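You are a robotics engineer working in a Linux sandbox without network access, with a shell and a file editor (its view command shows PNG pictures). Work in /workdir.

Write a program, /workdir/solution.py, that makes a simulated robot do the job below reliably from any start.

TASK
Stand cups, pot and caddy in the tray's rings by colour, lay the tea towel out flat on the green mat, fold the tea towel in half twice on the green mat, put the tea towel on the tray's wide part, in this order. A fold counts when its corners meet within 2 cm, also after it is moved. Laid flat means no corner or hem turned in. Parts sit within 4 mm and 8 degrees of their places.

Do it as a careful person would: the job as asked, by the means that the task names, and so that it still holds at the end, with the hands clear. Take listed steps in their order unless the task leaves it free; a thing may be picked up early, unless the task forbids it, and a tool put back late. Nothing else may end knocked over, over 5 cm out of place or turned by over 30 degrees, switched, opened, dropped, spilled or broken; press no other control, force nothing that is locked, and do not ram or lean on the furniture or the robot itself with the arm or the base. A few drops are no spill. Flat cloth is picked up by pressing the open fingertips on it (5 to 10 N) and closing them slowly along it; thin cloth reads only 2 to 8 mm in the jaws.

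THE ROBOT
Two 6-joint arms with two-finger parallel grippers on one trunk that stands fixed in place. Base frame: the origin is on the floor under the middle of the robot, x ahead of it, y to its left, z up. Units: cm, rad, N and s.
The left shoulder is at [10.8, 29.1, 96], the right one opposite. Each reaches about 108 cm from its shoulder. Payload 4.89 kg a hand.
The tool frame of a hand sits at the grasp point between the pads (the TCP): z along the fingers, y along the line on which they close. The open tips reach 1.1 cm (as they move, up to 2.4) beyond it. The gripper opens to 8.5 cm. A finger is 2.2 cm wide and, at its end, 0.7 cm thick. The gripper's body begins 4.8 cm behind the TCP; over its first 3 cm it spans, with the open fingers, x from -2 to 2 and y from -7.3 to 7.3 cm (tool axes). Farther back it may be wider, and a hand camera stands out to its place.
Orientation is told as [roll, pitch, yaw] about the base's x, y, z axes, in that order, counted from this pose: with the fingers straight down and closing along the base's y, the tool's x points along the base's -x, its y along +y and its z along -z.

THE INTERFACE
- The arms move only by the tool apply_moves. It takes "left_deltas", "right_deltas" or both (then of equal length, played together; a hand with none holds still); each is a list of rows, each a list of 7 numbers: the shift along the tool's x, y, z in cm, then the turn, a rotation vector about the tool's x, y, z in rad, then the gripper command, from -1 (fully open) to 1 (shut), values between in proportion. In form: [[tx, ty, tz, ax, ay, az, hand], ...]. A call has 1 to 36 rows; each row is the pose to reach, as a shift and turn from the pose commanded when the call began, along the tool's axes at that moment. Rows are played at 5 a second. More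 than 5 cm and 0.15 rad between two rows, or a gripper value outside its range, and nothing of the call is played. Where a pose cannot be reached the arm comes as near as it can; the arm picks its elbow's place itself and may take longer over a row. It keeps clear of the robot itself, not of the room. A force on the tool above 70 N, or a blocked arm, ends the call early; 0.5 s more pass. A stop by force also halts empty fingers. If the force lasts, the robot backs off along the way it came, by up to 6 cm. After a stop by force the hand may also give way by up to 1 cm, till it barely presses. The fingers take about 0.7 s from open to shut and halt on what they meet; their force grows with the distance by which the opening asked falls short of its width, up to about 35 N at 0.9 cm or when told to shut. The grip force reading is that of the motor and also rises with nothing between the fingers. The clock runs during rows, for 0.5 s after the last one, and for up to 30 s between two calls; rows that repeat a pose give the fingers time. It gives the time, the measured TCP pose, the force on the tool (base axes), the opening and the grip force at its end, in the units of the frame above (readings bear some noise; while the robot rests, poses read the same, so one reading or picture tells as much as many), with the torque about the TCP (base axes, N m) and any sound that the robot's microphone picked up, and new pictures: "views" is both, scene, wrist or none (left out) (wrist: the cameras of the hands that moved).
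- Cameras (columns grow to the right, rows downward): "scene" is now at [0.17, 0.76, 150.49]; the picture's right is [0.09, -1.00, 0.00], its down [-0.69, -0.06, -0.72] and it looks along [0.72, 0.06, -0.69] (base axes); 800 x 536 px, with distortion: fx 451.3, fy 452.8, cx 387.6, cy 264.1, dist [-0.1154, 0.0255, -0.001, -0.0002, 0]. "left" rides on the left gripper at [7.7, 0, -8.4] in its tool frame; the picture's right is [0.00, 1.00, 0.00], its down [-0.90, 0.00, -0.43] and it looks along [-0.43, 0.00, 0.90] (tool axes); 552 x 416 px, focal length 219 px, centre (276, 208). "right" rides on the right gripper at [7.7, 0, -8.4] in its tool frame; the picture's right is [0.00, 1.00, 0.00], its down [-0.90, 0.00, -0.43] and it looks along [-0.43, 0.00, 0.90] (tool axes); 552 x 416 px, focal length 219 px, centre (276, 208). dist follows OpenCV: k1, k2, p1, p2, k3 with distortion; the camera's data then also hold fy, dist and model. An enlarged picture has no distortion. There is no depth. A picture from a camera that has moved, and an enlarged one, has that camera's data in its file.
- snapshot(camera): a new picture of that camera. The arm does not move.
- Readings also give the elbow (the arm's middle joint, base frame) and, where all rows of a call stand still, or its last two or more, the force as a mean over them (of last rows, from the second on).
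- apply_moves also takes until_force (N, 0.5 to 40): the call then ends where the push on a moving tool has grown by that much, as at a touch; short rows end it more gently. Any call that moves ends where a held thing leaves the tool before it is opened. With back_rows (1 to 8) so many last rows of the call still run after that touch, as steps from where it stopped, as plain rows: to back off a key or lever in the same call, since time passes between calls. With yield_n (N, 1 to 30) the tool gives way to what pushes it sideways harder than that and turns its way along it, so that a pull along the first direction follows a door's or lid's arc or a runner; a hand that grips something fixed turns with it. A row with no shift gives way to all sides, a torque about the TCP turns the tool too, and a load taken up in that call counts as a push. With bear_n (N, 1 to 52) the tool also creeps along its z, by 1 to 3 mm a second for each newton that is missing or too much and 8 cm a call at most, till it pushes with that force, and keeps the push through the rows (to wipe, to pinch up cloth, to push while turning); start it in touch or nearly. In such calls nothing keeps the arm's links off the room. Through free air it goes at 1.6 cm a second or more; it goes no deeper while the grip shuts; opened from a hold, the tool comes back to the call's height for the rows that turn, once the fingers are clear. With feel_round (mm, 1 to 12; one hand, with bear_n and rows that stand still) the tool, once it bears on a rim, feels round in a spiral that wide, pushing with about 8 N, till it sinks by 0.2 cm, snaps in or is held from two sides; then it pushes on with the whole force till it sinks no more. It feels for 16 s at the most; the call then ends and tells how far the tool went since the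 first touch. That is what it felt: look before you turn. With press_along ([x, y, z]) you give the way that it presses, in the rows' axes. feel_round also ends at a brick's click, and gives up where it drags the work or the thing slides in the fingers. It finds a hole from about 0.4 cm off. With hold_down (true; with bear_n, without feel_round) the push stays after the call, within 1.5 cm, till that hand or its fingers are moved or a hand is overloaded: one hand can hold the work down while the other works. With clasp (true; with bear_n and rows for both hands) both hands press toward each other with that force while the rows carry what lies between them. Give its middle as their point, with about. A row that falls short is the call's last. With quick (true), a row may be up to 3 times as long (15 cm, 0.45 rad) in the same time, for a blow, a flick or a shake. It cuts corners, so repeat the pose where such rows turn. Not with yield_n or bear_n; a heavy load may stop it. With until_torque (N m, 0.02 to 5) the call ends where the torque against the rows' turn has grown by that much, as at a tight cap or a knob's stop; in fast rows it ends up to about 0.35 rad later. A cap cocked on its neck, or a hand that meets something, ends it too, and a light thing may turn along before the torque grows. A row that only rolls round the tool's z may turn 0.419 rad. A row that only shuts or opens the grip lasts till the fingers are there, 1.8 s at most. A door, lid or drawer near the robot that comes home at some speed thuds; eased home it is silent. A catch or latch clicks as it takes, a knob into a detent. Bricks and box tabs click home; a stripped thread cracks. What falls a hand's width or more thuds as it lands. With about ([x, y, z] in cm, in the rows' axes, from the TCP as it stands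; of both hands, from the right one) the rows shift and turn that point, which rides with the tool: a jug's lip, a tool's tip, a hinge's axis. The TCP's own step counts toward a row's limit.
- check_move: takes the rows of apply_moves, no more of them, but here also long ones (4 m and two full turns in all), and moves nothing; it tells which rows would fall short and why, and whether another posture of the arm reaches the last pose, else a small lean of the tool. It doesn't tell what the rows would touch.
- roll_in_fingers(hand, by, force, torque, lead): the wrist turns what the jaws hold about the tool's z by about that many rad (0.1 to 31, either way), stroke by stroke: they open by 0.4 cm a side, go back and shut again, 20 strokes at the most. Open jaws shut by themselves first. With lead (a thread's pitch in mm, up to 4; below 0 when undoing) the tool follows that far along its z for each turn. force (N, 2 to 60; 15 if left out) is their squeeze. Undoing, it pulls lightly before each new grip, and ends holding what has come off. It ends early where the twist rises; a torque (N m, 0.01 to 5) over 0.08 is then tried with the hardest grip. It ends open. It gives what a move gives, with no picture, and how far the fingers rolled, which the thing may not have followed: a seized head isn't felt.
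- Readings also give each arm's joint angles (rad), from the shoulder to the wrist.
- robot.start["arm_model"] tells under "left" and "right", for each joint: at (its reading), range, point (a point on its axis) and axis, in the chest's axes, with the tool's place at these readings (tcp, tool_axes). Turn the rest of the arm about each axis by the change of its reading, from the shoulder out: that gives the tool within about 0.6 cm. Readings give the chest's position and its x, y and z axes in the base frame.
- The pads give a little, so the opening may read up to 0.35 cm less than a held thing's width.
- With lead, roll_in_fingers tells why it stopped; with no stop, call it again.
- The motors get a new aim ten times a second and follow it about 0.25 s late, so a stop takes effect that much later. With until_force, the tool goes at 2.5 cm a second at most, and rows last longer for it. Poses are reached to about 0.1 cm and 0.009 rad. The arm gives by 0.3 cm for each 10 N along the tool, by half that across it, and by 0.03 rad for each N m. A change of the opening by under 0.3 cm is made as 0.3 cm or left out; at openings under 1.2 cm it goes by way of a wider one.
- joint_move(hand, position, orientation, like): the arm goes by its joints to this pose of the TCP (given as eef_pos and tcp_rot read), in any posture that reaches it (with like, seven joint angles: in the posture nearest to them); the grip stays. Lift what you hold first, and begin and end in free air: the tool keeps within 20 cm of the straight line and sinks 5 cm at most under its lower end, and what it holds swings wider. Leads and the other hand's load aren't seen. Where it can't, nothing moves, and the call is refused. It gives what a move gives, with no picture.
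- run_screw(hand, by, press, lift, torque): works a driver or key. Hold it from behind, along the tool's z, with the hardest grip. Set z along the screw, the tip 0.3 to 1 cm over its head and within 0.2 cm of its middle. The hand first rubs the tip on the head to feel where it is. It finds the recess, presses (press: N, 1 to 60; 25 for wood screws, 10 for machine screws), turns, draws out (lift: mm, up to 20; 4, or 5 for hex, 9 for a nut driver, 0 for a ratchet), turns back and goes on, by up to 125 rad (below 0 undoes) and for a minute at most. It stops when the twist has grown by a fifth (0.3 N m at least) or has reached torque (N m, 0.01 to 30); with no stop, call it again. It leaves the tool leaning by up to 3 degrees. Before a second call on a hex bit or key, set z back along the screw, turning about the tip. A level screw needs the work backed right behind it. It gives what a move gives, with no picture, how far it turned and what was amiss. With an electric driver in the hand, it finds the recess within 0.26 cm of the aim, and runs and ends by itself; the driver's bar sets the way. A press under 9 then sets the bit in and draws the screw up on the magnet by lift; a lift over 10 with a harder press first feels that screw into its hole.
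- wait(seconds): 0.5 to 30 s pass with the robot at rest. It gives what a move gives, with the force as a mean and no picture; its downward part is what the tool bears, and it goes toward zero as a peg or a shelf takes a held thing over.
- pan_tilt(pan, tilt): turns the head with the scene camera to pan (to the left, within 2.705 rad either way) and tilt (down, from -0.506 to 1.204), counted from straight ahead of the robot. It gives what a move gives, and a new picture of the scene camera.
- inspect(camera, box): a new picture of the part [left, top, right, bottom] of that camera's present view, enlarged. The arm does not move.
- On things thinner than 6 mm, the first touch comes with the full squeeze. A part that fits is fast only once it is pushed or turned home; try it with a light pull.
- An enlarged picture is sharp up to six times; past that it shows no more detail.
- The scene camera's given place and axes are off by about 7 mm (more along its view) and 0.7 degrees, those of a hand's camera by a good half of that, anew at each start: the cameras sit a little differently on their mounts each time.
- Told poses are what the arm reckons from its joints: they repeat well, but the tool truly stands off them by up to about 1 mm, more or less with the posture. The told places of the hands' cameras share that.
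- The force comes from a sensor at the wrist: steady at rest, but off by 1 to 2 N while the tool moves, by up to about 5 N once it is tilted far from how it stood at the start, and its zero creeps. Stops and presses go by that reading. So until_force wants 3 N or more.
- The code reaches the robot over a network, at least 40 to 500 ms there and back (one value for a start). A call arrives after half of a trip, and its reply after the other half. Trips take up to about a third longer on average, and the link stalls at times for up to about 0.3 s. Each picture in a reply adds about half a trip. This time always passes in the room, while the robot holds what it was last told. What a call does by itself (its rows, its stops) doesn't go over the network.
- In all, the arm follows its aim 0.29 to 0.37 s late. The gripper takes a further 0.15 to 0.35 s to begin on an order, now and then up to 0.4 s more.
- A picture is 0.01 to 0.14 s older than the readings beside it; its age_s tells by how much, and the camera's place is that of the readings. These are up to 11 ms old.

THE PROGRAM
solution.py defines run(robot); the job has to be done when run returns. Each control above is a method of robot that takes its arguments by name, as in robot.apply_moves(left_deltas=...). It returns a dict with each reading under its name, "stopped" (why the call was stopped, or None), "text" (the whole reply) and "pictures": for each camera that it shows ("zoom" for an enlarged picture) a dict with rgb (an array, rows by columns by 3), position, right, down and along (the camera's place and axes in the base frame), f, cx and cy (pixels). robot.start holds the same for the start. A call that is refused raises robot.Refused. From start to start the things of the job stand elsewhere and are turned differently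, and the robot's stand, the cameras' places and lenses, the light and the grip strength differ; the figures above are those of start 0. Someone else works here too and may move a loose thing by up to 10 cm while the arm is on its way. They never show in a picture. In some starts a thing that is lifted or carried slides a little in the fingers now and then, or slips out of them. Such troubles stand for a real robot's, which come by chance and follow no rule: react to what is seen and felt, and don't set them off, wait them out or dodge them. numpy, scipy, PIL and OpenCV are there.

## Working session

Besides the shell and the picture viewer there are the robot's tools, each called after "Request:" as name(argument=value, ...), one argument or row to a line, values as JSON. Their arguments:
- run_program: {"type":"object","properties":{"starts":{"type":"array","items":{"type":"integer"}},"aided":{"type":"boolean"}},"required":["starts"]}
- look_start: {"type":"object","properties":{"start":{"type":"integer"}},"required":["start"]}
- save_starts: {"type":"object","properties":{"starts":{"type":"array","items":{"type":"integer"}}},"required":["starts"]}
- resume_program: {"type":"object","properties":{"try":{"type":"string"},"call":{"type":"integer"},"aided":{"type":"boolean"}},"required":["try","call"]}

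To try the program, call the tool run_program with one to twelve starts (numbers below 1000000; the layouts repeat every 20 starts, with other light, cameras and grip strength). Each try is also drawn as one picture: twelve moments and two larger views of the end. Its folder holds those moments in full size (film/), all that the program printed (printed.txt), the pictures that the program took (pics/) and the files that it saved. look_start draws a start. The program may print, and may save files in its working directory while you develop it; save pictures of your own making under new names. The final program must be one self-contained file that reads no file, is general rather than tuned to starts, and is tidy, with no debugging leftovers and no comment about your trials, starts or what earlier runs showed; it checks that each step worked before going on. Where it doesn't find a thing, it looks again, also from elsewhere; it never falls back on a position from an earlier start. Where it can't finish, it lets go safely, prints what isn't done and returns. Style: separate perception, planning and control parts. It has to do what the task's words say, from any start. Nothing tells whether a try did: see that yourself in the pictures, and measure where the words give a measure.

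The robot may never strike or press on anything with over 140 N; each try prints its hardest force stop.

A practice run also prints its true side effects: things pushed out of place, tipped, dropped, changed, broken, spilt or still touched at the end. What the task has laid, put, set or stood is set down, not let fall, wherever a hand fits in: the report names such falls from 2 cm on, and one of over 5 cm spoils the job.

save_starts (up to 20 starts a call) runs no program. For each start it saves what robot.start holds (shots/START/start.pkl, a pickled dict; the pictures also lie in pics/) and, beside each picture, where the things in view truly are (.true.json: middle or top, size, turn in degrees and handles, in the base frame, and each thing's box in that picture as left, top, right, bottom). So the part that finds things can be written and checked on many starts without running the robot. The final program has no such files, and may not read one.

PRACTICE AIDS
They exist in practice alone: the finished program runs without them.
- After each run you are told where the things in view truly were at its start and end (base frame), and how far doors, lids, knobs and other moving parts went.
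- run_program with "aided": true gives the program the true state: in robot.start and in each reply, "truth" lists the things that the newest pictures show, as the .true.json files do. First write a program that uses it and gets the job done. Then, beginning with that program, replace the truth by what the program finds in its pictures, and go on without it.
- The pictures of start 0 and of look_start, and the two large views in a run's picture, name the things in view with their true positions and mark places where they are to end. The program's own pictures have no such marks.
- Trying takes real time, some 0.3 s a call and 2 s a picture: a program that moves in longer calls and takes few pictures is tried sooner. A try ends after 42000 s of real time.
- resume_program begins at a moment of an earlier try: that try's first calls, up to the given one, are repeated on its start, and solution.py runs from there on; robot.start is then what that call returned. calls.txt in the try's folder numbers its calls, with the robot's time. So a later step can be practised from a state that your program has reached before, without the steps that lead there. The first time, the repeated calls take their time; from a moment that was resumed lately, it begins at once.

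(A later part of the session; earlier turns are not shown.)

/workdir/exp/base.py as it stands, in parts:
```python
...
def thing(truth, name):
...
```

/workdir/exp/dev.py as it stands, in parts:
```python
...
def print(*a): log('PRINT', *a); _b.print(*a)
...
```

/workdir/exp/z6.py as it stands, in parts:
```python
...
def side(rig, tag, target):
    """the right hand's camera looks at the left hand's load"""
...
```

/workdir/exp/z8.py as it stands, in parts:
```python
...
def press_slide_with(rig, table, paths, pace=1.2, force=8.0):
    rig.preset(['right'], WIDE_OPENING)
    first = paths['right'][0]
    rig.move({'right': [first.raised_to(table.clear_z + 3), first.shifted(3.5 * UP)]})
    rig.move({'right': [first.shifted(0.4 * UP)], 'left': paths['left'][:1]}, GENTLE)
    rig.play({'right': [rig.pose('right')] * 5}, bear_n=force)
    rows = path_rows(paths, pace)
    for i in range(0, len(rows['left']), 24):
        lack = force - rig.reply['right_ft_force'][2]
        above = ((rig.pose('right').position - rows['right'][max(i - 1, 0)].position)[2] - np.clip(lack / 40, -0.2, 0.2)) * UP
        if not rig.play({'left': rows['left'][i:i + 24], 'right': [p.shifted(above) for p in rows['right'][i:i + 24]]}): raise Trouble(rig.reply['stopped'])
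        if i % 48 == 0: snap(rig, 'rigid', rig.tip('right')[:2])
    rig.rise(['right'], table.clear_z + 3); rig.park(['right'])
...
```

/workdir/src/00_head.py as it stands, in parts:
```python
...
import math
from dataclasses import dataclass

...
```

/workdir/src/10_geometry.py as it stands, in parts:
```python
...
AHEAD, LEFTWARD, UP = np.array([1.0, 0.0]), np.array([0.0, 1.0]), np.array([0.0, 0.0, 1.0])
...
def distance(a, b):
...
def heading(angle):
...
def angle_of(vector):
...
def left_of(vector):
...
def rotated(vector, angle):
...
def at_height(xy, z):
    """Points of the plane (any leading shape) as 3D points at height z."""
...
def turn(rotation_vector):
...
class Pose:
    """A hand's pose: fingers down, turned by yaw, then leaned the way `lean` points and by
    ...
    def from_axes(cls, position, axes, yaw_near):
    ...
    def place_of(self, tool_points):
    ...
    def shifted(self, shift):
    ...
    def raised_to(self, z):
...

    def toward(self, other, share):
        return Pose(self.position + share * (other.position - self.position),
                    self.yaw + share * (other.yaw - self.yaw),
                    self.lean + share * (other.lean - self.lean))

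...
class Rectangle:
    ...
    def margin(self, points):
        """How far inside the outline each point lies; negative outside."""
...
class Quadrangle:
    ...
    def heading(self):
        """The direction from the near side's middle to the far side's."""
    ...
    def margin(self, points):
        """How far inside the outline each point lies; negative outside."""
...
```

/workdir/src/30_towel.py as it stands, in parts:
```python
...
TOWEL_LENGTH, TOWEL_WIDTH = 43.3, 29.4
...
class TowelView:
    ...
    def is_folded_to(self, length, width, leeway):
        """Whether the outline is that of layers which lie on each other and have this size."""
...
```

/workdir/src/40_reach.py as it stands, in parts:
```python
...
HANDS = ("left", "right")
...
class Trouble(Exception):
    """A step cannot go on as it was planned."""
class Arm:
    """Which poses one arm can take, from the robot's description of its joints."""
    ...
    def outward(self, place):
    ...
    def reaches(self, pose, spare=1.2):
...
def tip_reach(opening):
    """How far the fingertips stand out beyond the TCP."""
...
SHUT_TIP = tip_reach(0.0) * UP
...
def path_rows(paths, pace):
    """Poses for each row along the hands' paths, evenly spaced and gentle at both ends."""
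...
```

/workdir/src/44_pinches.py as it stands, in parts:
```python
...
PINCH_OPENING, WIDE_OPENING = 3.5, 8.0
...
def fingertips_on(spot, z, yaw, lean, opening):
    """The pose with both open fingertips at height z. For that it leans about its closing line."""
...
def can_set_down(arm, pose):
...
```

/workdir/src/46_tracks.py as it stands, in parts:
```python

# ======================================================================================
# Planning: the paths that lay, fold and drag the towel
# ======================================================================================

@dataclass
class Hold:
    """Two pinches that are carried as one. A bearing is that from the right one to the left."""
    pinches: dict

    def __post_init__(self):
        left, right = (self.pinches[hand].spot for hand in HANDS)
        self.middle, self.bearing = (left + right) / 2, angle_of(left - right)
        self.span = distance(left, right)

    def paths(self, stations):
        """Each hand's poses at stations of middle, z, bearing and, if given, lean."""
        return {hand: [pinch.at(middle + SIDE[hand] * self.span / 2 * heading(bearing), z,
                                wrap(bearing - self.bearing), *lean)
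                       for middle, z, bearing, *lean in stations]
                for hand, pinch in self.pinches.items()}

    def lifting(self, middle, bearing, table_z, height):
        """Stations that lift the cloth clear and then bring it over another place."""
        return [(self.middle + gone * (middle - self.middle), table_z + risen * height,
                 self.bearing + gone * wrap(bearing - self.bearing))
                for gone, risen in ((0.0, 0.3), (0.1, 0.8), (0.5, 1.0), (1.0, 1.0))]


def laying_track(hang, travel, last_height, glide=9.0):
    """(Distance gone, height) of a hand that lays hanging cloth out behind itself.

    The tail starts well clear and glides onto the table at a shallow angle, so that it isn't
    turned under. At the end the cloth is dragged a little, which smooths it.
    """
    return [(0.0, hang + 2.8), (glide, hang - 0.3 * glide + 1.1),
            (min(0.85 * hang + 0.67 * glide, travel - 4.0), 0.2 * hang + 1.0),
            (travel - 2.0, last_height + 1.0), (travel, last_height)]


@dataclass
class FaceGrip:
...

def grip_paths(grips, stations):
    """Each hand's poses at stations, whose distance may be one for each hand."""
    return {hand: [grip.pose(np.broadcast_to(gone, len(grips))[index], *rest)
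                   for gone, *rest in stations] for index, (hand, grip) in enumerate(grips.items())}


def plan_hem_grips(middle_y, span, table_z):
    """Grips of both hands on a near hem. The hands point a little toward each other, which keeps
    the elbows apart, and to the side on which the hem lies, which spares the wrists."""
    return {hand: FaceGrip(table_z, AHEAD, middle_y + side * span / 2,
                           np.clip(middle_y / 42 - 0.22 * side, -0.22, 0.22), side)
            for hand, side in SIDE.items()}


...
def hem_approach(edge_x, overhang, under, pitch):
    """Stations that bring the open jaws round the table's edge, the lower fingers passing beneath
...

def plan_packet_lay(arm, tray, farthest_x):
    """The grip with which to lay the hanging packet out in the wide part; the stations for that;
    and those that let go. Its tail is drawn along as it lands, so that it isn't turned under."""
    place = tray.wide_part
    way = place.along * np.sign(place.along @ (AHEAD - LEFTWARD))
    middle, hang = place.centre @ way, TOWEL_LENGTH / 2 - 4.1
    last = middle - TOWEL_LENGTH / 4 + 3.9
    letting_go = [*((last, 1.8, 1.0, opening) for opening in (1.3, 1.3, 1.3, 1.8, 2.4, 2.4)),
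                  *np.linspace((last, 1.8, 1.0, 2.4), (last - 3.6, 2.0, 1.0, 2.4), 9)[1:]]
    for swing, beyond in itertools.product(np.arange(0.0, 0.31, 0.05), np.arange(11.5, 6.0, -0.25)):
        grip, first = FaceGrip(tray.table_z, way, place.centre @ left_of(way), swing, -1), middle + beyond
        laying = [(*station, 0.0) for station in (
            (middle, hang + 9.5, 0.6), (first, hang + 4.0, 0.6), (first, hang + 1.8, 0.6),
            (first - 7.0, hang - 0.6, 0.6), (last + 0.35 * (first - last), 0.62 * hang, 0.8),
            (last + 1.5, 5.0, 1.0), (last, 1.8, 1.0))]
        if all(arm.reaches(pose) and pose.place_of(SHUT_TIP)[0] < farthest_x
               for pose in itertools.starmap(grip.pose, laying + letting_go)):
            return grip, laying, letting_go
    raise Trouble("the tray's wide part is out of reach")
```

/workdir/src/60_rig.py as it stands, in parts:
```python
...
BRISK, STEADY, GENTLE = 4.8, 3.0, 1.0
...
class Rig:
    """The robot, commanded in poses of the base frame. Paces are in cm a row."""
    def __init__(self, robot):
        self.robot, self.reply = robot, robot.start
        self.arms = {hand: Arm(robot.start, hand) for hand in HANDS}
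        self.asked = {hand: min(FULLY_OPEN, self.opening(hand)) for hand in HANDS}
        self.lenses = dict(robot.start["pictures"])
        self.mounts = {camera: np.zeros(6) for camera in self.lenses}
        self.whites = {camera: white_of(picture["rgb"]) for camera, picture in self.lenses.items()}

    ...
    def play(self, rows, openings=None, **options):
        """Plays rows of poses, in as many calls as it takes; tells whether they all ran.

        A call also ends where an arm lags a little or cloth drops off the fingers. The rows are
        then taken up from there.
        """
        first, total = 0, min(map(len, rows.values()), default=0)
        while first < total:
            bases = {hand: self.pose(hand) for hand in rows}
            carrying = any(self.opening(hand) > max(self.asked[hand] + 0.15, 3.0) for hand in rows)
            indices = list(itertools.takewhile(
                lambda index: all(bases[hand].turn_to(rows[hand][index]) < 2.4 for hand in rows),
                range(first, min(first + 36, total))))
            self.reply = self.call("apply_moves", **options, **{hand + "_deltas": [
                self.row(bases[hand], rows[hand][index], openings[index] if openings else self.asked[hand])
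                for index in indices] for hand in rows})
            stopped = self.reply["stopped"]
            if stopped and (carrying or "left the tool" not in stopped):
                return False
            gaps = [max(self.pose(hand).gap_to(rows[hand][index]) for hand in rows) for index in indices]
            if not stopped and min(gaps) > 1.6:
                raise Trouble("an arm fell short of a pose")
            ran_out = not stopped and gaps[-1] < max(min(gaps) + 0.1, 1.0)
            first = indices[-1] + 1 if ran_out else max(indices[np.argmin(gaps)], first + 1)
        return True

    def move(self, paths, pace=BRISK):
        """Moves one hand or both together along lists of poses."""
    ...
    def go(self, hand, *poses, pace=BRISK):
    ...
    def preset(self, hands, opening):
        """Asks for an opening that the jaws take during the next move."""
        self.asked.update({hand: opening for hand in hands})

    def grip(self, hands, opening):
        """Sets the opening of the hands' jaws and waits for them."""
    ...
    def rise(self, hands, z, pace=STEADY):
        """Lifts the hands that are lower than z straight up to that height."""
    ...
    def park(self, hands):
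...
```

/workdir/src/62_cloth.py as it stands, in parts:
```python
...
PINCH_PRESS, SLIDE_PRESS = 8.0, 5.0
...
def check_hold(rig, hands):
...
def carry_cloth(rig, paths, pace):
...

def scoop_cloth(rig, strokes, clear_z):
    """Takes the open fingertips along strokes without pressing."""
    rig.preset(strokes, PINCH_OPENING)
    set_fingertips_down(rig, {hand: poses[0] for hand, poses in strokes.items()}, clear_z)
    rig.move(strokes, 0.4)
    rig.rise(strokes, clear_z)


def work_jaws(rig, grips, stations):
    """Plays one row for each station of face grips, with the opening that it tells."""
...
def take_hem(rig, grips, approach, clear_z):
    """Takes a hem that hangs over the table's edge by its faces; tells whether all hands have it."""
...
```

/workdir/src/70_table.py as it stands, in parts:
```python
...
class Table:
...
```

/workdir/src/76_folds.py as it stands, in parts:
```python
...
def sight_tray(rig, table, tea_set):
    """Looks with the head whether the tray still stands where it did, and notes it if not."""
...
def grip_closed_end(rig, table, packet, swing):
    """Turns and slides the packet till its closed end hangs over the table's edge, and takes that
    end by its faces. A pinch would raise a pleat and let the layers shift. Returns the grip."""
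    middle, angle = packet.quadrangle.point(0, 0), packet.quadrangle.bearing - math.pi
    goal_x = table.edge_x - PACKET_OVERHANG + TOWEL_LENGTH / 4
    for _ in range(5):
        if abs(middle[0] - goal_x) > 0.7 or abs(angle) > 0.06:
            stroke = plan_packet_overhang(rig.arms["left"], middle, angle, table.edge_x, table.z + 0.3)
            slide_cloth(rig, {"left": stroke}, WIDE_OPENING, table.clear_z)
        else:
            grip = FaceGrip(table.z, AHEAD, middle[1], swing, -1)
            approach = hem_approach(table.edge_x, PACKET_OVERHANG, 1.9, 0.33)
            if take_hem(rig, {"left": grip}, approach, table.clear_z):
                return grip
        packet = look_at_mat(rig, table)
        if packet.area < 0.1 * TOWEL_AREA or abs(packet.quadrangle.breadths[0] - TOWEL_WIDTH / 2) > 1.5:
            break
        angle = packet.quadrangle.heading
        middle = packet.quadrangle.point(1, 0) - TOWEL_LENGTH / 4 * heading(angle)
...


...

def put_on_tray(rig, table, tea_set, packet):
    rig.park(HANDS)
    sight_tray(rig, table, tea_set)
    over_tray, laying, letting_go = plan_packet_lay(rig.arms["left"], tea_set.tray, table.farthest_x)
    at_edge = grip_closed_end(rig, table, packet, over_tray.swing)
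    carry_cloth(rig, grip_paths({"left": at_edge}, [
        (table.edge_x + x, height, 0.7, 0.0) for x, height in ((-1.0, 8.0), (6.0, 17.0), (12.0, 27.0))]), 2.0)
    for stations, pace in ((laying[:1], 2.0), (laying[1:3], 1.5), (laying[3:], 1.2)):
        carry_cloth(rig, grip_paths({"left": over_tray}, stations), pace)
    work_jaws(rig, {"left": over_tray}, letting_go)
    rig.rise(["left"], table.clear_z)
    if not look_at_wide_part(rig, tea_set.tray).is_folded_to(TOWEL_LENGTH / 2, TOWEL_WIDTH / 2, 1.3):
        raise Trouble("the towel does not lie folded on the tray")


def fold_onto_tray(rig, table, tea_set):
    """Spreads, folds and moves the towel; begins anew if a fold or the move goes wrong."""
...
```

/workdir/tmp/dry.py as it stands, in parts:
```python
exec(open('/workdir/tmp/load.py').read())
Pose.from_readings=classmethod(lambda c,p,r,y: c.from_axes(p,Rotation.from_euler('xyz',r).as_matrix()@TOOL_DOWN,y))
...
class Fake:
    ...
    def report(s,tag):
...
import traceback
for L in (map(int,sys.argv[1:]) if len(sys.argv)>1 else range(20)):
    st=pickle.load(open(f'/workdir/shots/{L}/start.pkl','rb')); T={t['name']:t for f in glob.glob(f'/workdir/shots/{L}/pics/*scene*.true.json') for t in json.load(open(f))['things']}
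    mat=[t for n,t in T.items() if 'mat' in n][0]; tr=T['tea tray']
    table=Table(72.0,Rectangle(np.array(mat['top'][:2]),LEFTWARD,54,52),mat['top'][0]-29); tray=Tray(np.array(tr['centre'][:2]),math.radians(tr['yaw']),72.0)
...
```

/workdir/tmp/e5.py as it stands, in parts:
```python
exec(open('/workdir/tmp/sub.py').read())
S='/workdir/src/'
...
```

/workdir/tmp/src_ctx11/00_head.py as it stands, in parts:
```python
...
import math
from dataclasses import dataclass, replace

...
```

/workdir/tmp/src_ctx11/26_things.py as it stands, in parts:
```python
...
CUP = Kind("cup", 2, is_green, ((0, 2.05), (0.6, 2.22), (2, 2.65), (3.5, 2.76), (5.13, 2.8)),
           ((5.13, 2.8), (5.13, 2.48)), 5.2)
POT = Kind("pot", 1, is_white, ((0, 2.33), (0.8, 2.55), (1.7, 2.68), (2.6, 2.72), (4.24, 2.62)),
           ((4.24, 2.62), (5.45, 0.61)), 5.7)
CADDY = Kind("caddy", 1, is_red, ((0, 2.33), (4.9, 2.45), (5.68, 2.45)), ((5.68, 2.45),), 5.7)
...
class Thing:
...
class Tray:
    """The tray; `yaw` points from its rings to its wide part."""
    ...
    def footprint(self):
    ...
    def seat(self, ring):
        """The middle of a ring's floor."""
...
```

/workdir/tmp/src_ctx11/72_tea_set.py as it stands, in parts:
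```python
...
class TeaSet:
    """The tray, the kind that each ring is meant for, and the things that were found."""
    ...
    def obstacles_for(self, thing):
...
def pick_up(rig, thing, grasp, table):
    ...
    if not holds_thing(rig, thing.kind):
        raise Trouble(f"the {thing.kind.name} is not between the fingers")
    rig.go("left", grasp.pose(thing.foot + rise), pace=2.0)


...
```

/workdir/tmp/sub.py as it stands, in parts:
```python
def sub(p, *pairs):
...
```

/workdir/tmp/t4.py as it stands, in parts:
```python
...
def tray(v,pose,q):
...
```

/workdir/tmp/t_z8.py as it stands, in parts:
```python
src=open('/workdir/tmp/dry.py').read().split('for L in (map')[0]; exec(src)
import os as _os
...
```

```bash
cd /workdir; cp -r src tmp/src_ctx16; cat tmp/sub.py
cat > tmp/e1.py <<'E'
exec(open('/workdir/tmp/sub.py').read())
import os; os.chdir('/workdir')
sub('src/00_head.py', ("from dataclasses import dataclass", "from dataclasses import dataclass, replace"))
sub('src/10_geometry.py', ('''    def toward(self, other, share):''', '''    def taken_along(self, frame):
        """Where the pose comes to be if the origin is moved and turned to a frame (x, y, angle)."""
        position = at_height(frame[:2] + rotated(self.position, frame[2]), self.position[2])
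        return Pose(position, self.yaw + frame[2], rotated(self.lean, frame[2]))

    def toward(self, other, share):'''))
s=open('src/46_tracks.py').read()
a=s.index('@dataclass\nclass FaceGrip'); b=s.index('def grip_paths')
s=s[:a]+'''@dataclass
class FaceGrip:
    """A hand with its pads along a hem, beyond which the cloth lies ahead in a frame (x, y, angle).

    It keeps to a lane of that y, points by `swing` to the left and has its camera on one `side`.
    A station is the x and the height over the table of the lower fingertip, the fingers' pitch
    down from level, and the opening.
    """
    table_z: float
    lane: float
    swing: float
    side: int
    frame: np.ndarray = (0.0, 0.0, 0.0)

    def pose(self, x, height, pitch, opening):
        level = Pose(np.zeros(3), self.swing - self.side * math.pi / 2,
                     math.pi / 2 * heading(self.swing))
        axes = turn((0.0, pitch, 0.0)) @ level.axes
        tip = (x, self.lane, self.table_z + height)
        return Pose.from_axes(tip - axes @ (0.0, -self.side * opening / 2, tip_reach(opening)),
                              axes, level.yaw).taken_along(self.frame)


'''+s[b:]
s=s.replace('''whose distance may be one for each hand."""
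    return {hand: [grip.pose(np.broadcast_to(gone, len(grips))[index], *rest)
                   for gone, *rest in stations]''','''whose x may be one for each hand."""
    return {hand: [grip.pose(np.broadcast_to(x, len(grips))[index], *rest)
                   for x, *rest in stations]''')
s=s.replace("FaceGrip(table_z, AHEAD, middle_y","FaceGrip(table_z, middle_y")
s=s[:s.index('\n\ndef plan_packet_lay')]
open('src/46_tracks.py','w').write(s)
open('src/47_tow.py','w').write('''

# ======================================================================================
# Planning: towing the folded towel into the tray. It stays low, since hanging would fan it out.
# ======================================================================================

TIPS_TO_MIDDLE, TOW_HEIGHT = 7.4, 2.0


class Tow:
    """The left hand's way with the packet's closed end, over the tray's rim and along its wide part.

    The packet comes in from the mat's side or, if the wide part points ahead, from the near side.
    A frame of the packet has its x toward the open end.
    """

    def __init__(self, arms, tray, edge_x, farthest_x):
        self.arms, self.edge_x, self.farthest_x = arms, edge_x, farthest_x
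        place = tray.wide_part
        self.way = place.along * np.sign(place.along @ (AHEAD + LEFTWARD))
        self.goal = np.array([*(place.centre + 0.4 * heading(tray.yaw)), angle_of(self.way) - math.pi])
        self.from_near_side = self.way[0] > self.way[1]
        for swing in np.arange(0.0, 0.46, 0.05):
            self.grip = FaceGrip(tray.table_z, 0.0, swing, -1, self.goal)
            if self.from_near_side or all(self.suits(self.grip.pose(x, TOW_HEIGHT, 1.2, 0.0))
                                          for x in (-10.0, 10.0, 30.0)):
                break

    def suits(self, pose):
        wrist_x = pose.place_of(-24.0 * UP)[0]
        return self.arms["left"].reaches(pose) and wrist_x < self.farthest_x - 5.5

    def station(self, grip, x, height, least_pitch=1.2):
        """A station with shut jaws and the lowest pitch that the arm and the room allow."""
        for pitch in np.arange(least_pitch, 2.4, 0.04):
            if self.suits(grip.pose(x, height, pitch, 0.0)):
                return x, height, pitch, 0.0
        raise Trouble("the tray's wide part is out of reach")

    def frame_before_tray(self, aside):
        """A frame clear of the tray and on the table, that far to the right of the way in."""
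        abreast = self.goal[:2] - aside * left_of(self.way)
        run = 36.0
        if self.from_near_side:
            run = np.clip((abreast[0] - self.edge_x - 10.0) / self.way[0], 24.0, 28.0)
        return np.array([*(abreast - run * self.way), self.goal[2]])

    def lining_up(self, held_y):
        """Both hands' paths that slide the packet from the table's edge to the way in."""
        pivot = (self.edge_x + 16.0, held_y)
        frames = [np.array([self.edge_x - 1.4 + TIPS_TO_MIDDLE, held_y, 0.0]),
                  *np.linspace((*pivot, 0.0), (*pivot, self.goal[2]), 9),
                  *map(self.frame_before_tray, (22.0, 11.0, 0.0) if self.from_near_side else (0.0,))]
        grips = [replace(self.grip, frame=frame) for frame in frames]
        holding = [grip.pose(*self.station(grip, -TIPS_TO_MIDDLE, TOW_HEIGHT)) for grip in grips]
        arm = self.arms["right"]
        for slant in np.arange(0.0, 1.0, 0.1):
            pressing = [fingertips_on(4.5 * AHEAD, self.grip.table_z + 0.3, math.pi / 2,
                                      slant * left_of(heading(frame[2])) @ arm.outward(frame),
                                      WIDE_OPENING).taken_along(frame) for frame in frames]
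            if all(can_set_down(arm, pose) for pose in pressing):
                return {"left": holding, "right": pressing}
        raise Trouble("the place before the tray is out of reach")

    def towing(self):
        """Stations from before the tray, over its rim, to where the packet lies in the middle."""
        first = distance(self.frame_before_tray(0.0)[:2], self.goal[:2]) - TIPS_TO_MIDDLE
        return [self.station(self.grip, x, height) for x, height in (
            (first - 0.5, 3.0), (min(18.6, first - 1.5), 5.5), (11.6, 5.5), (6.6, 2.6), (-3.4, 2.1),
            (-6.0, TOW_HEIGHT))]

    def letting_go(self):
        """Stations that open the jaws and wipe the held flap down with the trailing finger."""
        x, _, pitch, _ = self.towing()[-1]
        last_pitch = self.station(self.grip, x - 5.5, 3.0, 1.9)[2]
        trailing = [*((x, TOW_HEIGHT + opening / 4, pitch, opening)
                      for opening in (1.3, 1.3, 1.3, 1.8, 2.4)),
                    *np.linspace((x, 2.6, pitch, 2.4), (x - 2.6, 2.6, last_pitch, 2.4), 9),
                    *np.linspace((x - 2.9, 2.3, last_pitch, 2.4), (x - 3.4, 1.5, last_pitch, 2.4), 4)]
        return [(x - opening * math.sin(pitch), height - opening * math.cos(pitch), pitch, opening)
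                for x, height, pitch, opening in trailing]
''')
sub('src/62_cloth.py', ('''def scoop_cloth(''', '''def slide_held_cloth(rig, paths, clear_z):
    """Slides cloth that the left hand holds, with the right fingertips pressed on its other end."""
    landing = paths["right"][0]
    rig.preset(["right"], WIDE_OPENING)
    rig.go("right", landing.raised_to(clear_z + 3.0), landing.shifted(3.5 * UP))
    rig.move({"left": paths["left"][:1], "right": [landing.shifted(0.4 * UP)]}, GENTLE)
    rig.play({"right": [rig.pose("right")] * 5}, bear_n=PINCH_PRESS)
    rows = path_rows(paths, 1.2)
    for first in range(0, len(rows["left"]), 24):
        easing = np.clip((rig.reply["right_ft_force"][2] - PINCH_PRESS) / 40, -0.2, 0.2)
        above = (rig.pose("right").position - rows["right"][max(first - 1, 0)].position + easing) * UP
        if not rig.play({"left": rows["left"][first:][:24],
                         "right": [pose.shifted(above) for pose in rows["right"][first:][:24]]}):
            raise Trouble(rig.reply["stopped"])
        check_hold(rig, ["left"])
    rig.rise(["right"], clear_z + 3.0)
    rig.park(["right"])


def scoop_cloth('''))
s=open('src/76_folds.py').read()
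a=s.index('def put_on_tray'); b=s.index('def fold_onto_tray')
s=s[:a]+'''def put_on_tray(rig, table, tea_set, packet):
    rig.park(HANDS)
    sight_tray(rig, table, tea_set)
    tow = Tow(rig.arms, tea_set.tray, table.edge_x, table.farthest_x)
    held_y = grip_closed_end(rig, table, packet, tow.grip.swing).lane
    slide_held_cloth(rig, tow.lining_up(held_y), table.clear_z)
    carry_cloth(rig, grip_paths({"left": tow.grip}, tow.towing()), 1.2)
    work_jaws(rig, {"left": tow.grip}, tow.letting_go())
    rig.rise(["left"], table.clear_z)
    if not look_at_wide_part(rig, tea_set.tray).is_folded_to(TOWEL_LENGTH / 2, TOWEL_WIDTH / 2, 1.3):
        raise Trouble("the towel does not lie folded on the tray")


'''+s[b:]
s=s.replace("FaceGrip(table.z, AHEAD, middle[1], swing, -1)","FaceGrip(table.z, middle[1], swing, -1)")
open('src/76_folds.py','w').write(s)
sub('src/60_rig.py', ('''        self.lenses = dict(''','''        self.carries_thing = False
        self.lenses = dict('''),
('''            carrying = any(self.opening(hand) > max(self.asked[hand] + 0.15, 3.0) for hand in rows)
''',''),('(carrying or','(self.carries_thing or'),
('''        self.asked.update({hand: opening for hand in hands})''','''        self.asked.update({hand: opening for hand in hands})
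        self.carries_thing = False'''))
sub('src/72_tea_set.py', ('''        raise Trouble(f"the {thing.kind.name} is not between the fingers")
''','''        raise Trouble(f"the {thing.kind.name} is not between the fingers")
    rig.carries_thing = True
'''))
E
python3 tmp/e1.py; grep -n "AHEAD, *y0\|FaceGrip(" src/*.py
cat > tmp/t_tow.py <<'E'
src=open('/workdir/tmp/dry.py').read().split('for L in (map')[0]; exec(src)
class OKv: is_folded_to=lambda *a: True
look_at_wide_part=lambda *a: OKv()
rng=np.random.default_rng(0); PERT=float(os.environ.get('PERT',0))
for L in (map(int,sys.argv[1:]) if len(sys.argv)>1 else range(20)):
    st=pickle.load(open(f'/workdir/shots/{L}/start.pkl','rb')); T={t['name']:t for f in glob.glob(f'/workdir/shots/{L}/pics/*scene*.true.json') for t in json.load(open(f))['things']}
    mat=[t for n,t in T.items() if 'mat' in n][0]; tr=T['tea tray']
    table=Table(72.0,Rectangle(np.array(mat['top'][:2]),LEFTWARD,54,52),mat['top'][0]-29); tray=Tray(np.array(tr['centre'][:2])+PERT*rng.uniform(-2,2,2),math.radians(tr['yaw'])+PERT*rng.uniform(-.15,.15),72.0)
    ts=TeaSet(tray,[CUP,CUP,POT,CADDY],[],np.zeros((0,2))); ts.things=[Thing(k,tray.seat(i)) for i,k in enumerate(ts.kinds)]
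    OB=ts.obstacles_for(None); y0=min(table.left_y-12.8,0)
    def grip_closed_end(rig,table,packet,sw):
        g=FaceGrip(72.0,y0,sw,-1); take_hem(rig,{'left':g},hem_approach(table.edge_x,5.1,1.9,.33),85); f.report(''); return g
    f=Fake(st); rig=Rig(f); f.r['right_ft_force']=[0,0,8]; print(L,end=' ')
    try:
        tow=Tow(rig.arms,tray,table.edge_x,table.farthest_x); lu=tow.lining_up(y0)
        tips=np.array([p.place_of(SHUT_TIP) for p in lu['left']]); fine=np.concatenate([np.linspace(a,b,20) for a,b in zip(tips,tips[1:])])
        rt=np.array([p.place_of((0,s*4.4,tip_reach(8))) for p in lu['right'][1:] for s in (-1,1)])
        print(f"ang {math.degrees(tow.goal[2]):.0f} sw {tow.grip.swing:.2f} rl {max(np.linalg.norm(p.lean) for p in lu['right']):.2f} tray-tip {-tray.footprint.margin(fine).max():.1f} edge {rt[:,0].min()-table.edge_x:.1f} p",np.round([s[2] for s in tow.towing()]+[tow.letting_go()[-1][2]],2),end=' ')
        put_on_tray(rig,table,ts,None); print(f.report(''))
    except Exception as e: print(repr(e),[x.name for x in traceback.extract_tb(e.__traceback__)])
E
python3 tmp/t_tow.py
```

```text
def sub(p, *pairs):
    s=open(p).read()
    for a,b in pairs:
        assert s.count(a)==1, (p,a,s.count(a))
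        s=s.replace(a,b)
    open(p,'w').write(s)
def cut(p, first, nxt, new=''):
    s=open(p).read(); i=s.index(first); j=s.index(nxt,i) if nxt else len(s)
    open(p,'w').write(s[:i]+new+s[j:])
src/46_tracks.py:74:    return {hand: FaceGrip(table_z, middle_y + side * span / 2,
src/47_tow.py:24:            self.grip = FaceGrip(tray.table_z, 0.0, swing, -1, self.goal)
src/76_folds.py:115:            grip = FaceGrip(table.z, middle[1], swing, -1)
0 ang -180 sw 0.00 rl 0.40 tray-tip 3.4 edge 1.1 p [1.2  1.2  1.2  1.28 1.64 1.76 1.98] : t46 lean0.87 gap3 low0.6 room4.5 sill8.0
1 ang -91 sw 0.00 rl 0.20 tray-tip 14.4 edge 15.8 p [1.2 1.2 1.2 1.2 1.2 1.2 1.9] : t41 lean0.87 gap5 low0.7 room4.8 sill4.3
2 ang -91 sw 0.20 rl 0.50 tray-tip 14.4 edge 15.8 p [1.2 1.2 1.2 1.2 1.2 1.2 1.9] : t43 lean0.89 gap5 low0.7 room2.3 sill8.3
3 ang -178 sw 0.00 rl 0.39 tray-tip 6.2 edge 3.5 p [1.2  1.2  1.2  1.2  1.48 1.6  1.9 ] : t47 lean0.87 gap5 low0.6 room2.8 sill1.1
4 ang -171 sw 0.00 rl 0.60 tray-tip 5.5 edge 1.2 p [1.2  1.2  1.2  1.32 1.68 1.8  2.06] : t48 lean0.87 gap4 low0.6 room2.8 sill7.0 UNREACH2
5 ang -83 sw 0.40 rl 0.60 tray-tip 12.8 edge 16.0 p [1.2 1.2 1.2 1.2 1.2 1.2 1.9] : t44 lean0.94 gap5 low0.7 room-0.1 sill7.9
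6 ang -89 sw 0.25 rl 0.30 tray-tip 14.4 edge 16.0 p [1.2 1.2 1.2 1.2 1.2 1.2 1.9] : t42 lean0.90 gap5 low0.7 room1.6 sill10.6
7 ang -87 sw 0.40 rl 0.50 tray-tip 14.0 edge 16.0 p [1.2 1.2 1.2 1.2 1.2 1.2 1.9] : t43 lean0.94 gap5 low0.7 room-0.1 sill8.5
8 ang -92 sw 0.20 rl 0.50 tray-tip 14.4 edge 15.7 p [1.2 1.2 1.2 1.2 1.2 1.2 1.9] : t43 lean0.89 gap5 low0.7 room2.3 sill7.8
9 ang -87 sw 0.20 rl 0.80 tray-tip 14.4 edge 16.0 p [1.2 1.2 1.2 1.2 1.2 1.2 1.9] : t44 lean0.89 gap5 low0.6 room2.3 sill8.8
10 ang -91 sw 0.00 rl 0.40 tray-tip 14.4 edge 15.8 p [1.2 1.2 1.2 1.2 1.2 1.2 1.9] : t39 lean0.87 gap5 low0.7 room4.8 sill7.5
11 ang -86 sw 0.15 rl 0.50 tray-tip 14.4 edge 16.0 p [1.2 1.2 1.2 1.2 1.2 1.2 1.9] : t44 lean0.89 gap5 low0.7 room2.9 sill4.2
12 ang -84 sw 0.00 rl 0.20 tray-tip 12.1 edge 16.0 p [1.2 1.2 1.2 1.2 1.2 1.2 1.9] : t39 lean0.87 gap5 low0.7 room10.1 sill12.7
13 ang -93 sw 0.10 rl 0.30 tray-tip 14.4 edge 15.5 p [1.2 1.2 1.2 1.2 1.2 1.2 1.9] : t42 lean0.88 gap5 low0.7 room3.5 sill8.5
14 ang -82 sw 0.20 rl 0.40 tray-tip 14.3 edge 16.0 p [1.2 1.2 1.2 1.2 1.2 1.2 1.9] : t41 lean0.89 gap5 low0.7 room10.4 sill9.9
15 ang -87 sw 0.35 rl 0.30 tray-tip 14.4 edge 16.0 p [1.2 1.2 1.2 1.2 1.2 1.2 1.9] : t42 lean0.93 gap5 low0.7 room0.4 sill10.1
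16 ang -190 sw 0.00 rl 0.79 tray-tip 5.9 edge 2.8 p [1.2  1.2  1.2  1.2  1.6  1.68 1.9 ] : t53 lean0.87 gap6 low0.5 room2.8 sill-0.5
17 ang -182 sw 0.00 rl 0.00 tray-tip 6.4 edge 3.0 p [1.2  1.2  1.24 1.4  1.76 1.88 2.14] : t45 lean0.87 gap1 low0.7 room3.7 sill4.4
18 ang -89 sw 0.40 rl 0.40 tray-tip 14.4 edge 16.0 p [1.2 1.2 1.2 1.2 1.2 1.2 1.9] : t43 lean0.94 gap5 low0.7 room-0.1 sill9.1
19 ang -86 sw 0.00 rl 0.30 tray-tip 14.1 edge 16.0 p [1.2 1.2 1.2 1.2 1.2 1.2 1.9] : t41 lean0.87 gap5 low0.7 room4.8 sill4.4
```

```bash
cd /workdir; python3 - <<'E'
exec(open('/workdir/tmp/load.py').read())
st=pickle.load(open('/workdir/shots/0/start.pkl','rb'))
m=st['arm_model']['left']; print(m['range']); a=Arm(st,'left'); print(a.__dict__)
E
```

```text
[[-2.96706, 2.96706], [-1.65806, 1.95477], [0.0, 0.0], [0.03491, 2.86234], [-1.15192, 4.76475], [-2.96706, 2.96706], [-3.05433, 3.05433]]
{'base': array([ 6.01, 42.  , 96.  ]), 'span': np.float64(81.69471226245227), 'wrist_length': np.float64(9.996331999999999), 'hand_length': np.float64(24.196164999999997), 'side_offset': np.float64(-13.4035371740607), 'roll_limit': 2.9043300000000003, 'turns_yaw': array([-1.,  0.,  0.,  0.,  0.,  0.,  1.])}
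```

```bash
cd /workdir; cat > tmp/e2.py <<'E'
exec(open('/workdir/tmp/sub.py').read())
sub('/workdir/src/47_tow.py', ('''all(self.suits(self.grip.pose(x, TOW_HEIGHT, 1.2, 0.0))
                                          for x in (-10.0, 10.0, 30.0)):''','''all(self.suits(self.grip.pose(x, TOW_HEIGHT, 1.55, 0.0))
                                          for x in (-8.0, 10.0, 30.0)):'''),
('''        return [self.station(self.grip, x, height) for x, height in (
            (first - 0.5, 3.0), (min(18.6, first - 1.5), 5.5), (11.6, 5.5), (6.6, 2.6), (-3.4, 2.1),
            (-6.0, TOW_HEIGHT))]''','''        return [self.station(self.grip, *station) for station in (
            (first - 0.5, 3.0, 1.2), (min(18.6, first - 1.5), 5.5, 1.2), (11.6, 5.5, 1.3),
            (6.6, 2.6, 1.55), (-3.4, 2.1, 1.55), (-6.0, TOW_HEIGHT, 1.55))]'''),
('''np.clip((abreast[0] - self.edge_x - 10.0) / self.way[0], 24.0, 28.0)''','''np.clip((abreast[0] - self.edge_x - 10.5) / self.way[0], 24.0, 28.0)'''))
E
python3 tmp/e2.py; python3 tmp/t_tow.py;  python3 tmp/t_tow.py 4 | cut -c1-250; PERT=1 python3 tmp/t_tow.py
```

```text
0 ang -180 sw 0.00 rl 0.40 tray-tip 2.9 edge 1.6 p [1.2  1.2  1.3  1.55 1.63 1.75 1.98] : t46 lean0.87 gap3 low0.6 room4.5 sill8.0
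1 ang -91 sw 0.15 rl 0.20 tray-tip 14.4 edge 15.8 p [1.2  1.2  1.3  1.55 1.55 1.55 1.9 ] : t41 lean0.89 gap5 low0.7 room3.1 sill8.2
2 ang -91 sw 0.35 rl 0.50 tray-tip 14.4 edge 15.8 p [1.2  1.2  1.3  1.55 1.55 1.55 1.9 ] : t43 lean0.93 gap5 low0.7 room0.9 sill10.3
3 ang -178 sw 0.00 rl 0.39 tray-tip 6.2 edge 3.5 p [1.2  1.2  1.3  1.55 1.55 1.59 1.9 ] : t48 lean0.87 gap5 low0.6 room2.8 sill0.9
4 ang -171 sw 0.00 rl 0.70 tray-tip 5.0 edge 1.7 p [1.2  1.2  1.3  1.55 1.71 1.79 2.06] : t49 lean0.87 gap4 low0.6 room2.8 sill7.0 UNREACH2
5 ang -83 sw 0.45 rl 0.60 tray-tip 12.8 edge 16.0 p [1.2  1.2  1.3  1.55 1.55 1.55 1.9 ] : t44 lean0.96 gap5 low0.7 room-0.3 sill7.9
6 ang -89 sw 0.40 rl 0.30 tray-tip 14.4 edge 16.0 p [1.2  1.2  1.3  1.55 1.55 1.55 1.9 ] : t42 lean0.94 gap5 low0.7 room0.3 sill10.6
7 ang -87 sw 0.45 rl 0.50 tray-tip 14.0 edge 16.0 p [1.2  1.2  1.3  1.55 1.55 1.55 1.9 ] : t43 lean0.96 gap5 low0.7 room-0.3 sill8.5
8 ang -92 sw 0.35 rl 0.50 tray-tip 14.4 edge 15.7 p [1.2  1.2  1.3  1.55 1.55 1.55 1.9 ] : t43 lean0.93 gap5 low0.7 room0.9 sill9.7
9 ang -87 sw 0.35 rl 0.80 tray-tip 14.4 edge 16.0 p [1.2  1.2  1.3  1.55 1.55 1.55 1.9 ] : t44 lean0.93 gap5 low0.6 room0.9 sill10.2
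10 ang -91 sw 0.10 rl 0.40 tray-tip 14.4 edge 15.8 p [1.2  1.2  1.3  1.55 1.55 1.55 1.9 ] : t40 lean0.88 gap5 low0.7 room3.7 sill10.2
11 ang -86 sw 0.30 rl 0.50 tray-tip 14.4 edge 16.0 p [1.2  1.2  1.3  1.55 1.55 1.55 1.9 ] : t44 lean0.91 gap5 low0.7 room1.5 sill6.0
12 ang -84 sw 0.10 rl 0.20 tray-tip 12.1 edge 16.0 p [1.2  1.2  1.3  1.55 1.55 1.55 1.9 ] : t39 lean0.88 gap5 low0.7 room10.4 sill14.5
13 ang -93 sw 0.20 rl 0.30 tray-tip 14.4 edge 15.5 p [1.2  1.2  1.3  1.55 1.55 1.55 1.9 ] : t42 lean0.89 gap5 low0.7 room2.6 sill10.5
14 ang -82 sw 0.40 rl 0.40 tray-tip 14.3 edge 16.0 p [1.2  1.2  1.3  1.55 1.55 1.55 1.9 ] : t41 lean0.94 gap5 low0.7 room10.5 sill9.9
15 ang -87 sw 0.45 rl 0.30 tray-tip 14.4 edge 16.0 p [1.2  1.2  1.3  1.55 1.55 1.55 1.9 ] : t42 lean0.96 gap5 low0.7 room-0.3 sill10.1
16 ang -190 sw 0.00 rl 0.79 tray-tip 5.9 edge 2.8 p [1.2  1.2  1.3  1.55 1.59 1.67 1.9 ] : t54 lean0.87 gap6 low0.5 room2.8 sill-0.5
17 ang -182 sw 0.00 rl 0.00 tray-tip 6.4 edge 3.0 p [1.2  1.2  1.3  1.55 1.75 1.87 2.14] : t45 lean0.87 gap1 low0.7 room3.7 sill4.4
18 ang -89 sw 0.45 rl 0.40 tray-tip 14.4 edge 16.0 p [1.2  1.2  1.3  1.55 1.55 1.55 1.9 ] : t43 lean0.96 gap5 low0.7 room-0.3 sill9.1
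19 ang -86 sw 0.15 rl 0.30 tray-tip 14.1 edge 16.0 p [1.2  1.2  1.3  1.55 1.55 1.55 1.9 ] : t41 lean0.89 gap5 low0.7 room3.1 sill8.0
4 ang -171 sw 0.00 rl 0.70 tray-tip 5.0 edge 1.7 p [1.2  1.2  1.3  1.55 1.71 1.79 2.06] unreach left [103.33  41.01  77.16] -1.413716694115407 [0.22 0.03] ['put_on_tray', 'work_jaws']
unreach left [103.33  41.01  77.16] -1.413716694115407 [0.22 0.03] ['put_on_tray', 'work_jaws']
: t49 lean0.87 gap4 low0.6 room2.8 sill7.0 UNREACH2
0 ang -188 sw 0.00 rl 0.49 tray-tip 2.4 edge -0.6 p [1.2  1.2  1.3  1.55 1.63 1.75 1.98] : t48 lean0.87 gap4 low0.6 room4.5 sill8.1
1 ang -84 sw 0.15 rl 0.30 tray-tip 13.6 edge 16.0 p [1.2  1.2  1.3  1.55 1.55 1.55 1.9 ] : t41 lean0.89 gap5 low0.7 room3.1 sill7.7
2 ang -90 sw 0.35 rl 0.60 tray-tip 14.4 edge 16.0 p [1.2  1.2  1.3  1.55 1.55 1.55 1.9 ] : t43 lean0.93 gap5 low0.7 room0.9 sill9.9
3 ang -187 sw 0.00 rl 0.79 tray-tip 6.1 edge 3.5 p [1.2  1.2  1.3  1.55 1.59 1.67 1.9 ] : t53 lean0.87 gap6 low0.5 room2.8 sill0.6
4 ang -167 sw 0.00 rl 0.40 tray-tip 6.4 edge 1.9 p [1.2  1.2  1.3  1.55 1.75 1.87 2.14] : t45 lean0.87 gap4 low0.6 room2.8 sill6.7
5 ang -82 sw 0.45 rl 0.60 tray-tip 14.1 edge 16.0 p [1.2  1.2  1.3  1.55 1.55 1.55 1.9 ] : t43 lean0.96 gap5 low0.7 room-0.3 sill8.6
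6 ang -97 sw 0.20 rl 0.00 tray-tip 14.4 edge 14.9 p [1.2  1.2  1.3  1.55 1.55 1.55 1.9 ] : t41 lean0.89 gap6 low0.7 room2.6 sill10.7
7 ang -84 sw 0.45 rl 0.50 tray-tip 13.6 edge 16.0 p [1.2  1.2  1.3  1.55 1.55 1.55 1.9 ] : t44 lean0.96 gap5 low0.7 room-0.3 sill8.1
8 ang -83 sw 0.45 rl 0.90 tray-tip 12.6 edge 16.0 p [1.2  1.2  1.3  1.55 1.55 1.55 1.9 ] : t45 lean0.96 gap5 low-0.6 room-0.3 sill7.3
9 Trouble('the place before the tray is out of reach') ['<module>', 'lining_up']
10 ang -97 sw 0.05 rl 0.20 tray-tip 14.4 edge 14.9 p [1.2  1.2  1.3  1.55 1.55 1.55 1.9 ] : t41 lean0.88 gap6 low0.7 room4.3 sill7.4
11 ang -89 sw 0.30 rl 0.50 tray-tip 14.4 edge 16.0 p [1.2  1.2  1.3  1.55 1.55 1.55 1.9 ] : t44 lean0.91 gap5 low0.7 room1.5 sill6.5
12 ang -77 sw 0.20 rl 0.40 tray-tip 11.0 edge 16.0 p [1.2  1.2  1.3  1.55 1.55 1.55 1.9 ] : t41 lean0.89 gap5 low0.7 room10.4 sill10.9
13 ang -96 sw 0.10 rl 0.10 tray-tip 14.4 edge 15.1 p [1.2  1.2  1.3  1.55 1.55 1.55 1.9 ] : t41 lean0.88 gap5 low0.7 room3.7 sill8.9
14 ang -84 sw 0.35 rl 0.40 tray-tip 14.4 edge 16.0 p [1.2  1.2  1.3  1.55 1.55 1.55 1.9 ] : t41 lean0.93 gap5 low0.7 room10.4 sill11.0
15 ang -85 sw 0.45 rl 0.40 tray-tip 12.6 edge 16.0 p [1.2  1.2  1.3  1.55 1.55 1.55 1.9 ] : t43 lean0.96 gap5 low0.7 room-0.3 sill8.2
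16 ang -185 sw 0.00 rl 0.59 tray-tip 6.0 edge 2.2 p [1.2  1.2  1.3  1.55 1.55 1.59 1.9 ] : t51 lean0.87 gap5 low0.6 room2.8 sill0.4
17 ang -190 sw 0.00 rl 0.00 tray-tip 4.9 edge 1.7 p [1.2  1.2  1.3  1.55 1.67 1.79 2.02] : t48 lean0.87 gap0 low0.7 room4.3 sill4.4
18 ang -90 sw 0.45 rl 0.40 tray-tip 13.5 edge 16.0 p [1.2  1.2  1.3  1.55 1.55 1.55 1.9 ] : t43 lean0.96 gap5 low0.7 room-0.3 sill10.0
19 ang -94 sw 0.10 rl 0.10 tray-tip 14.4 edge 15.4 p [1.2  1.2  1.3  1.55 1.55 1.55 1.9 ] : t42 lean0.88 gap5 low0.7 room3.7 sill6.7
```

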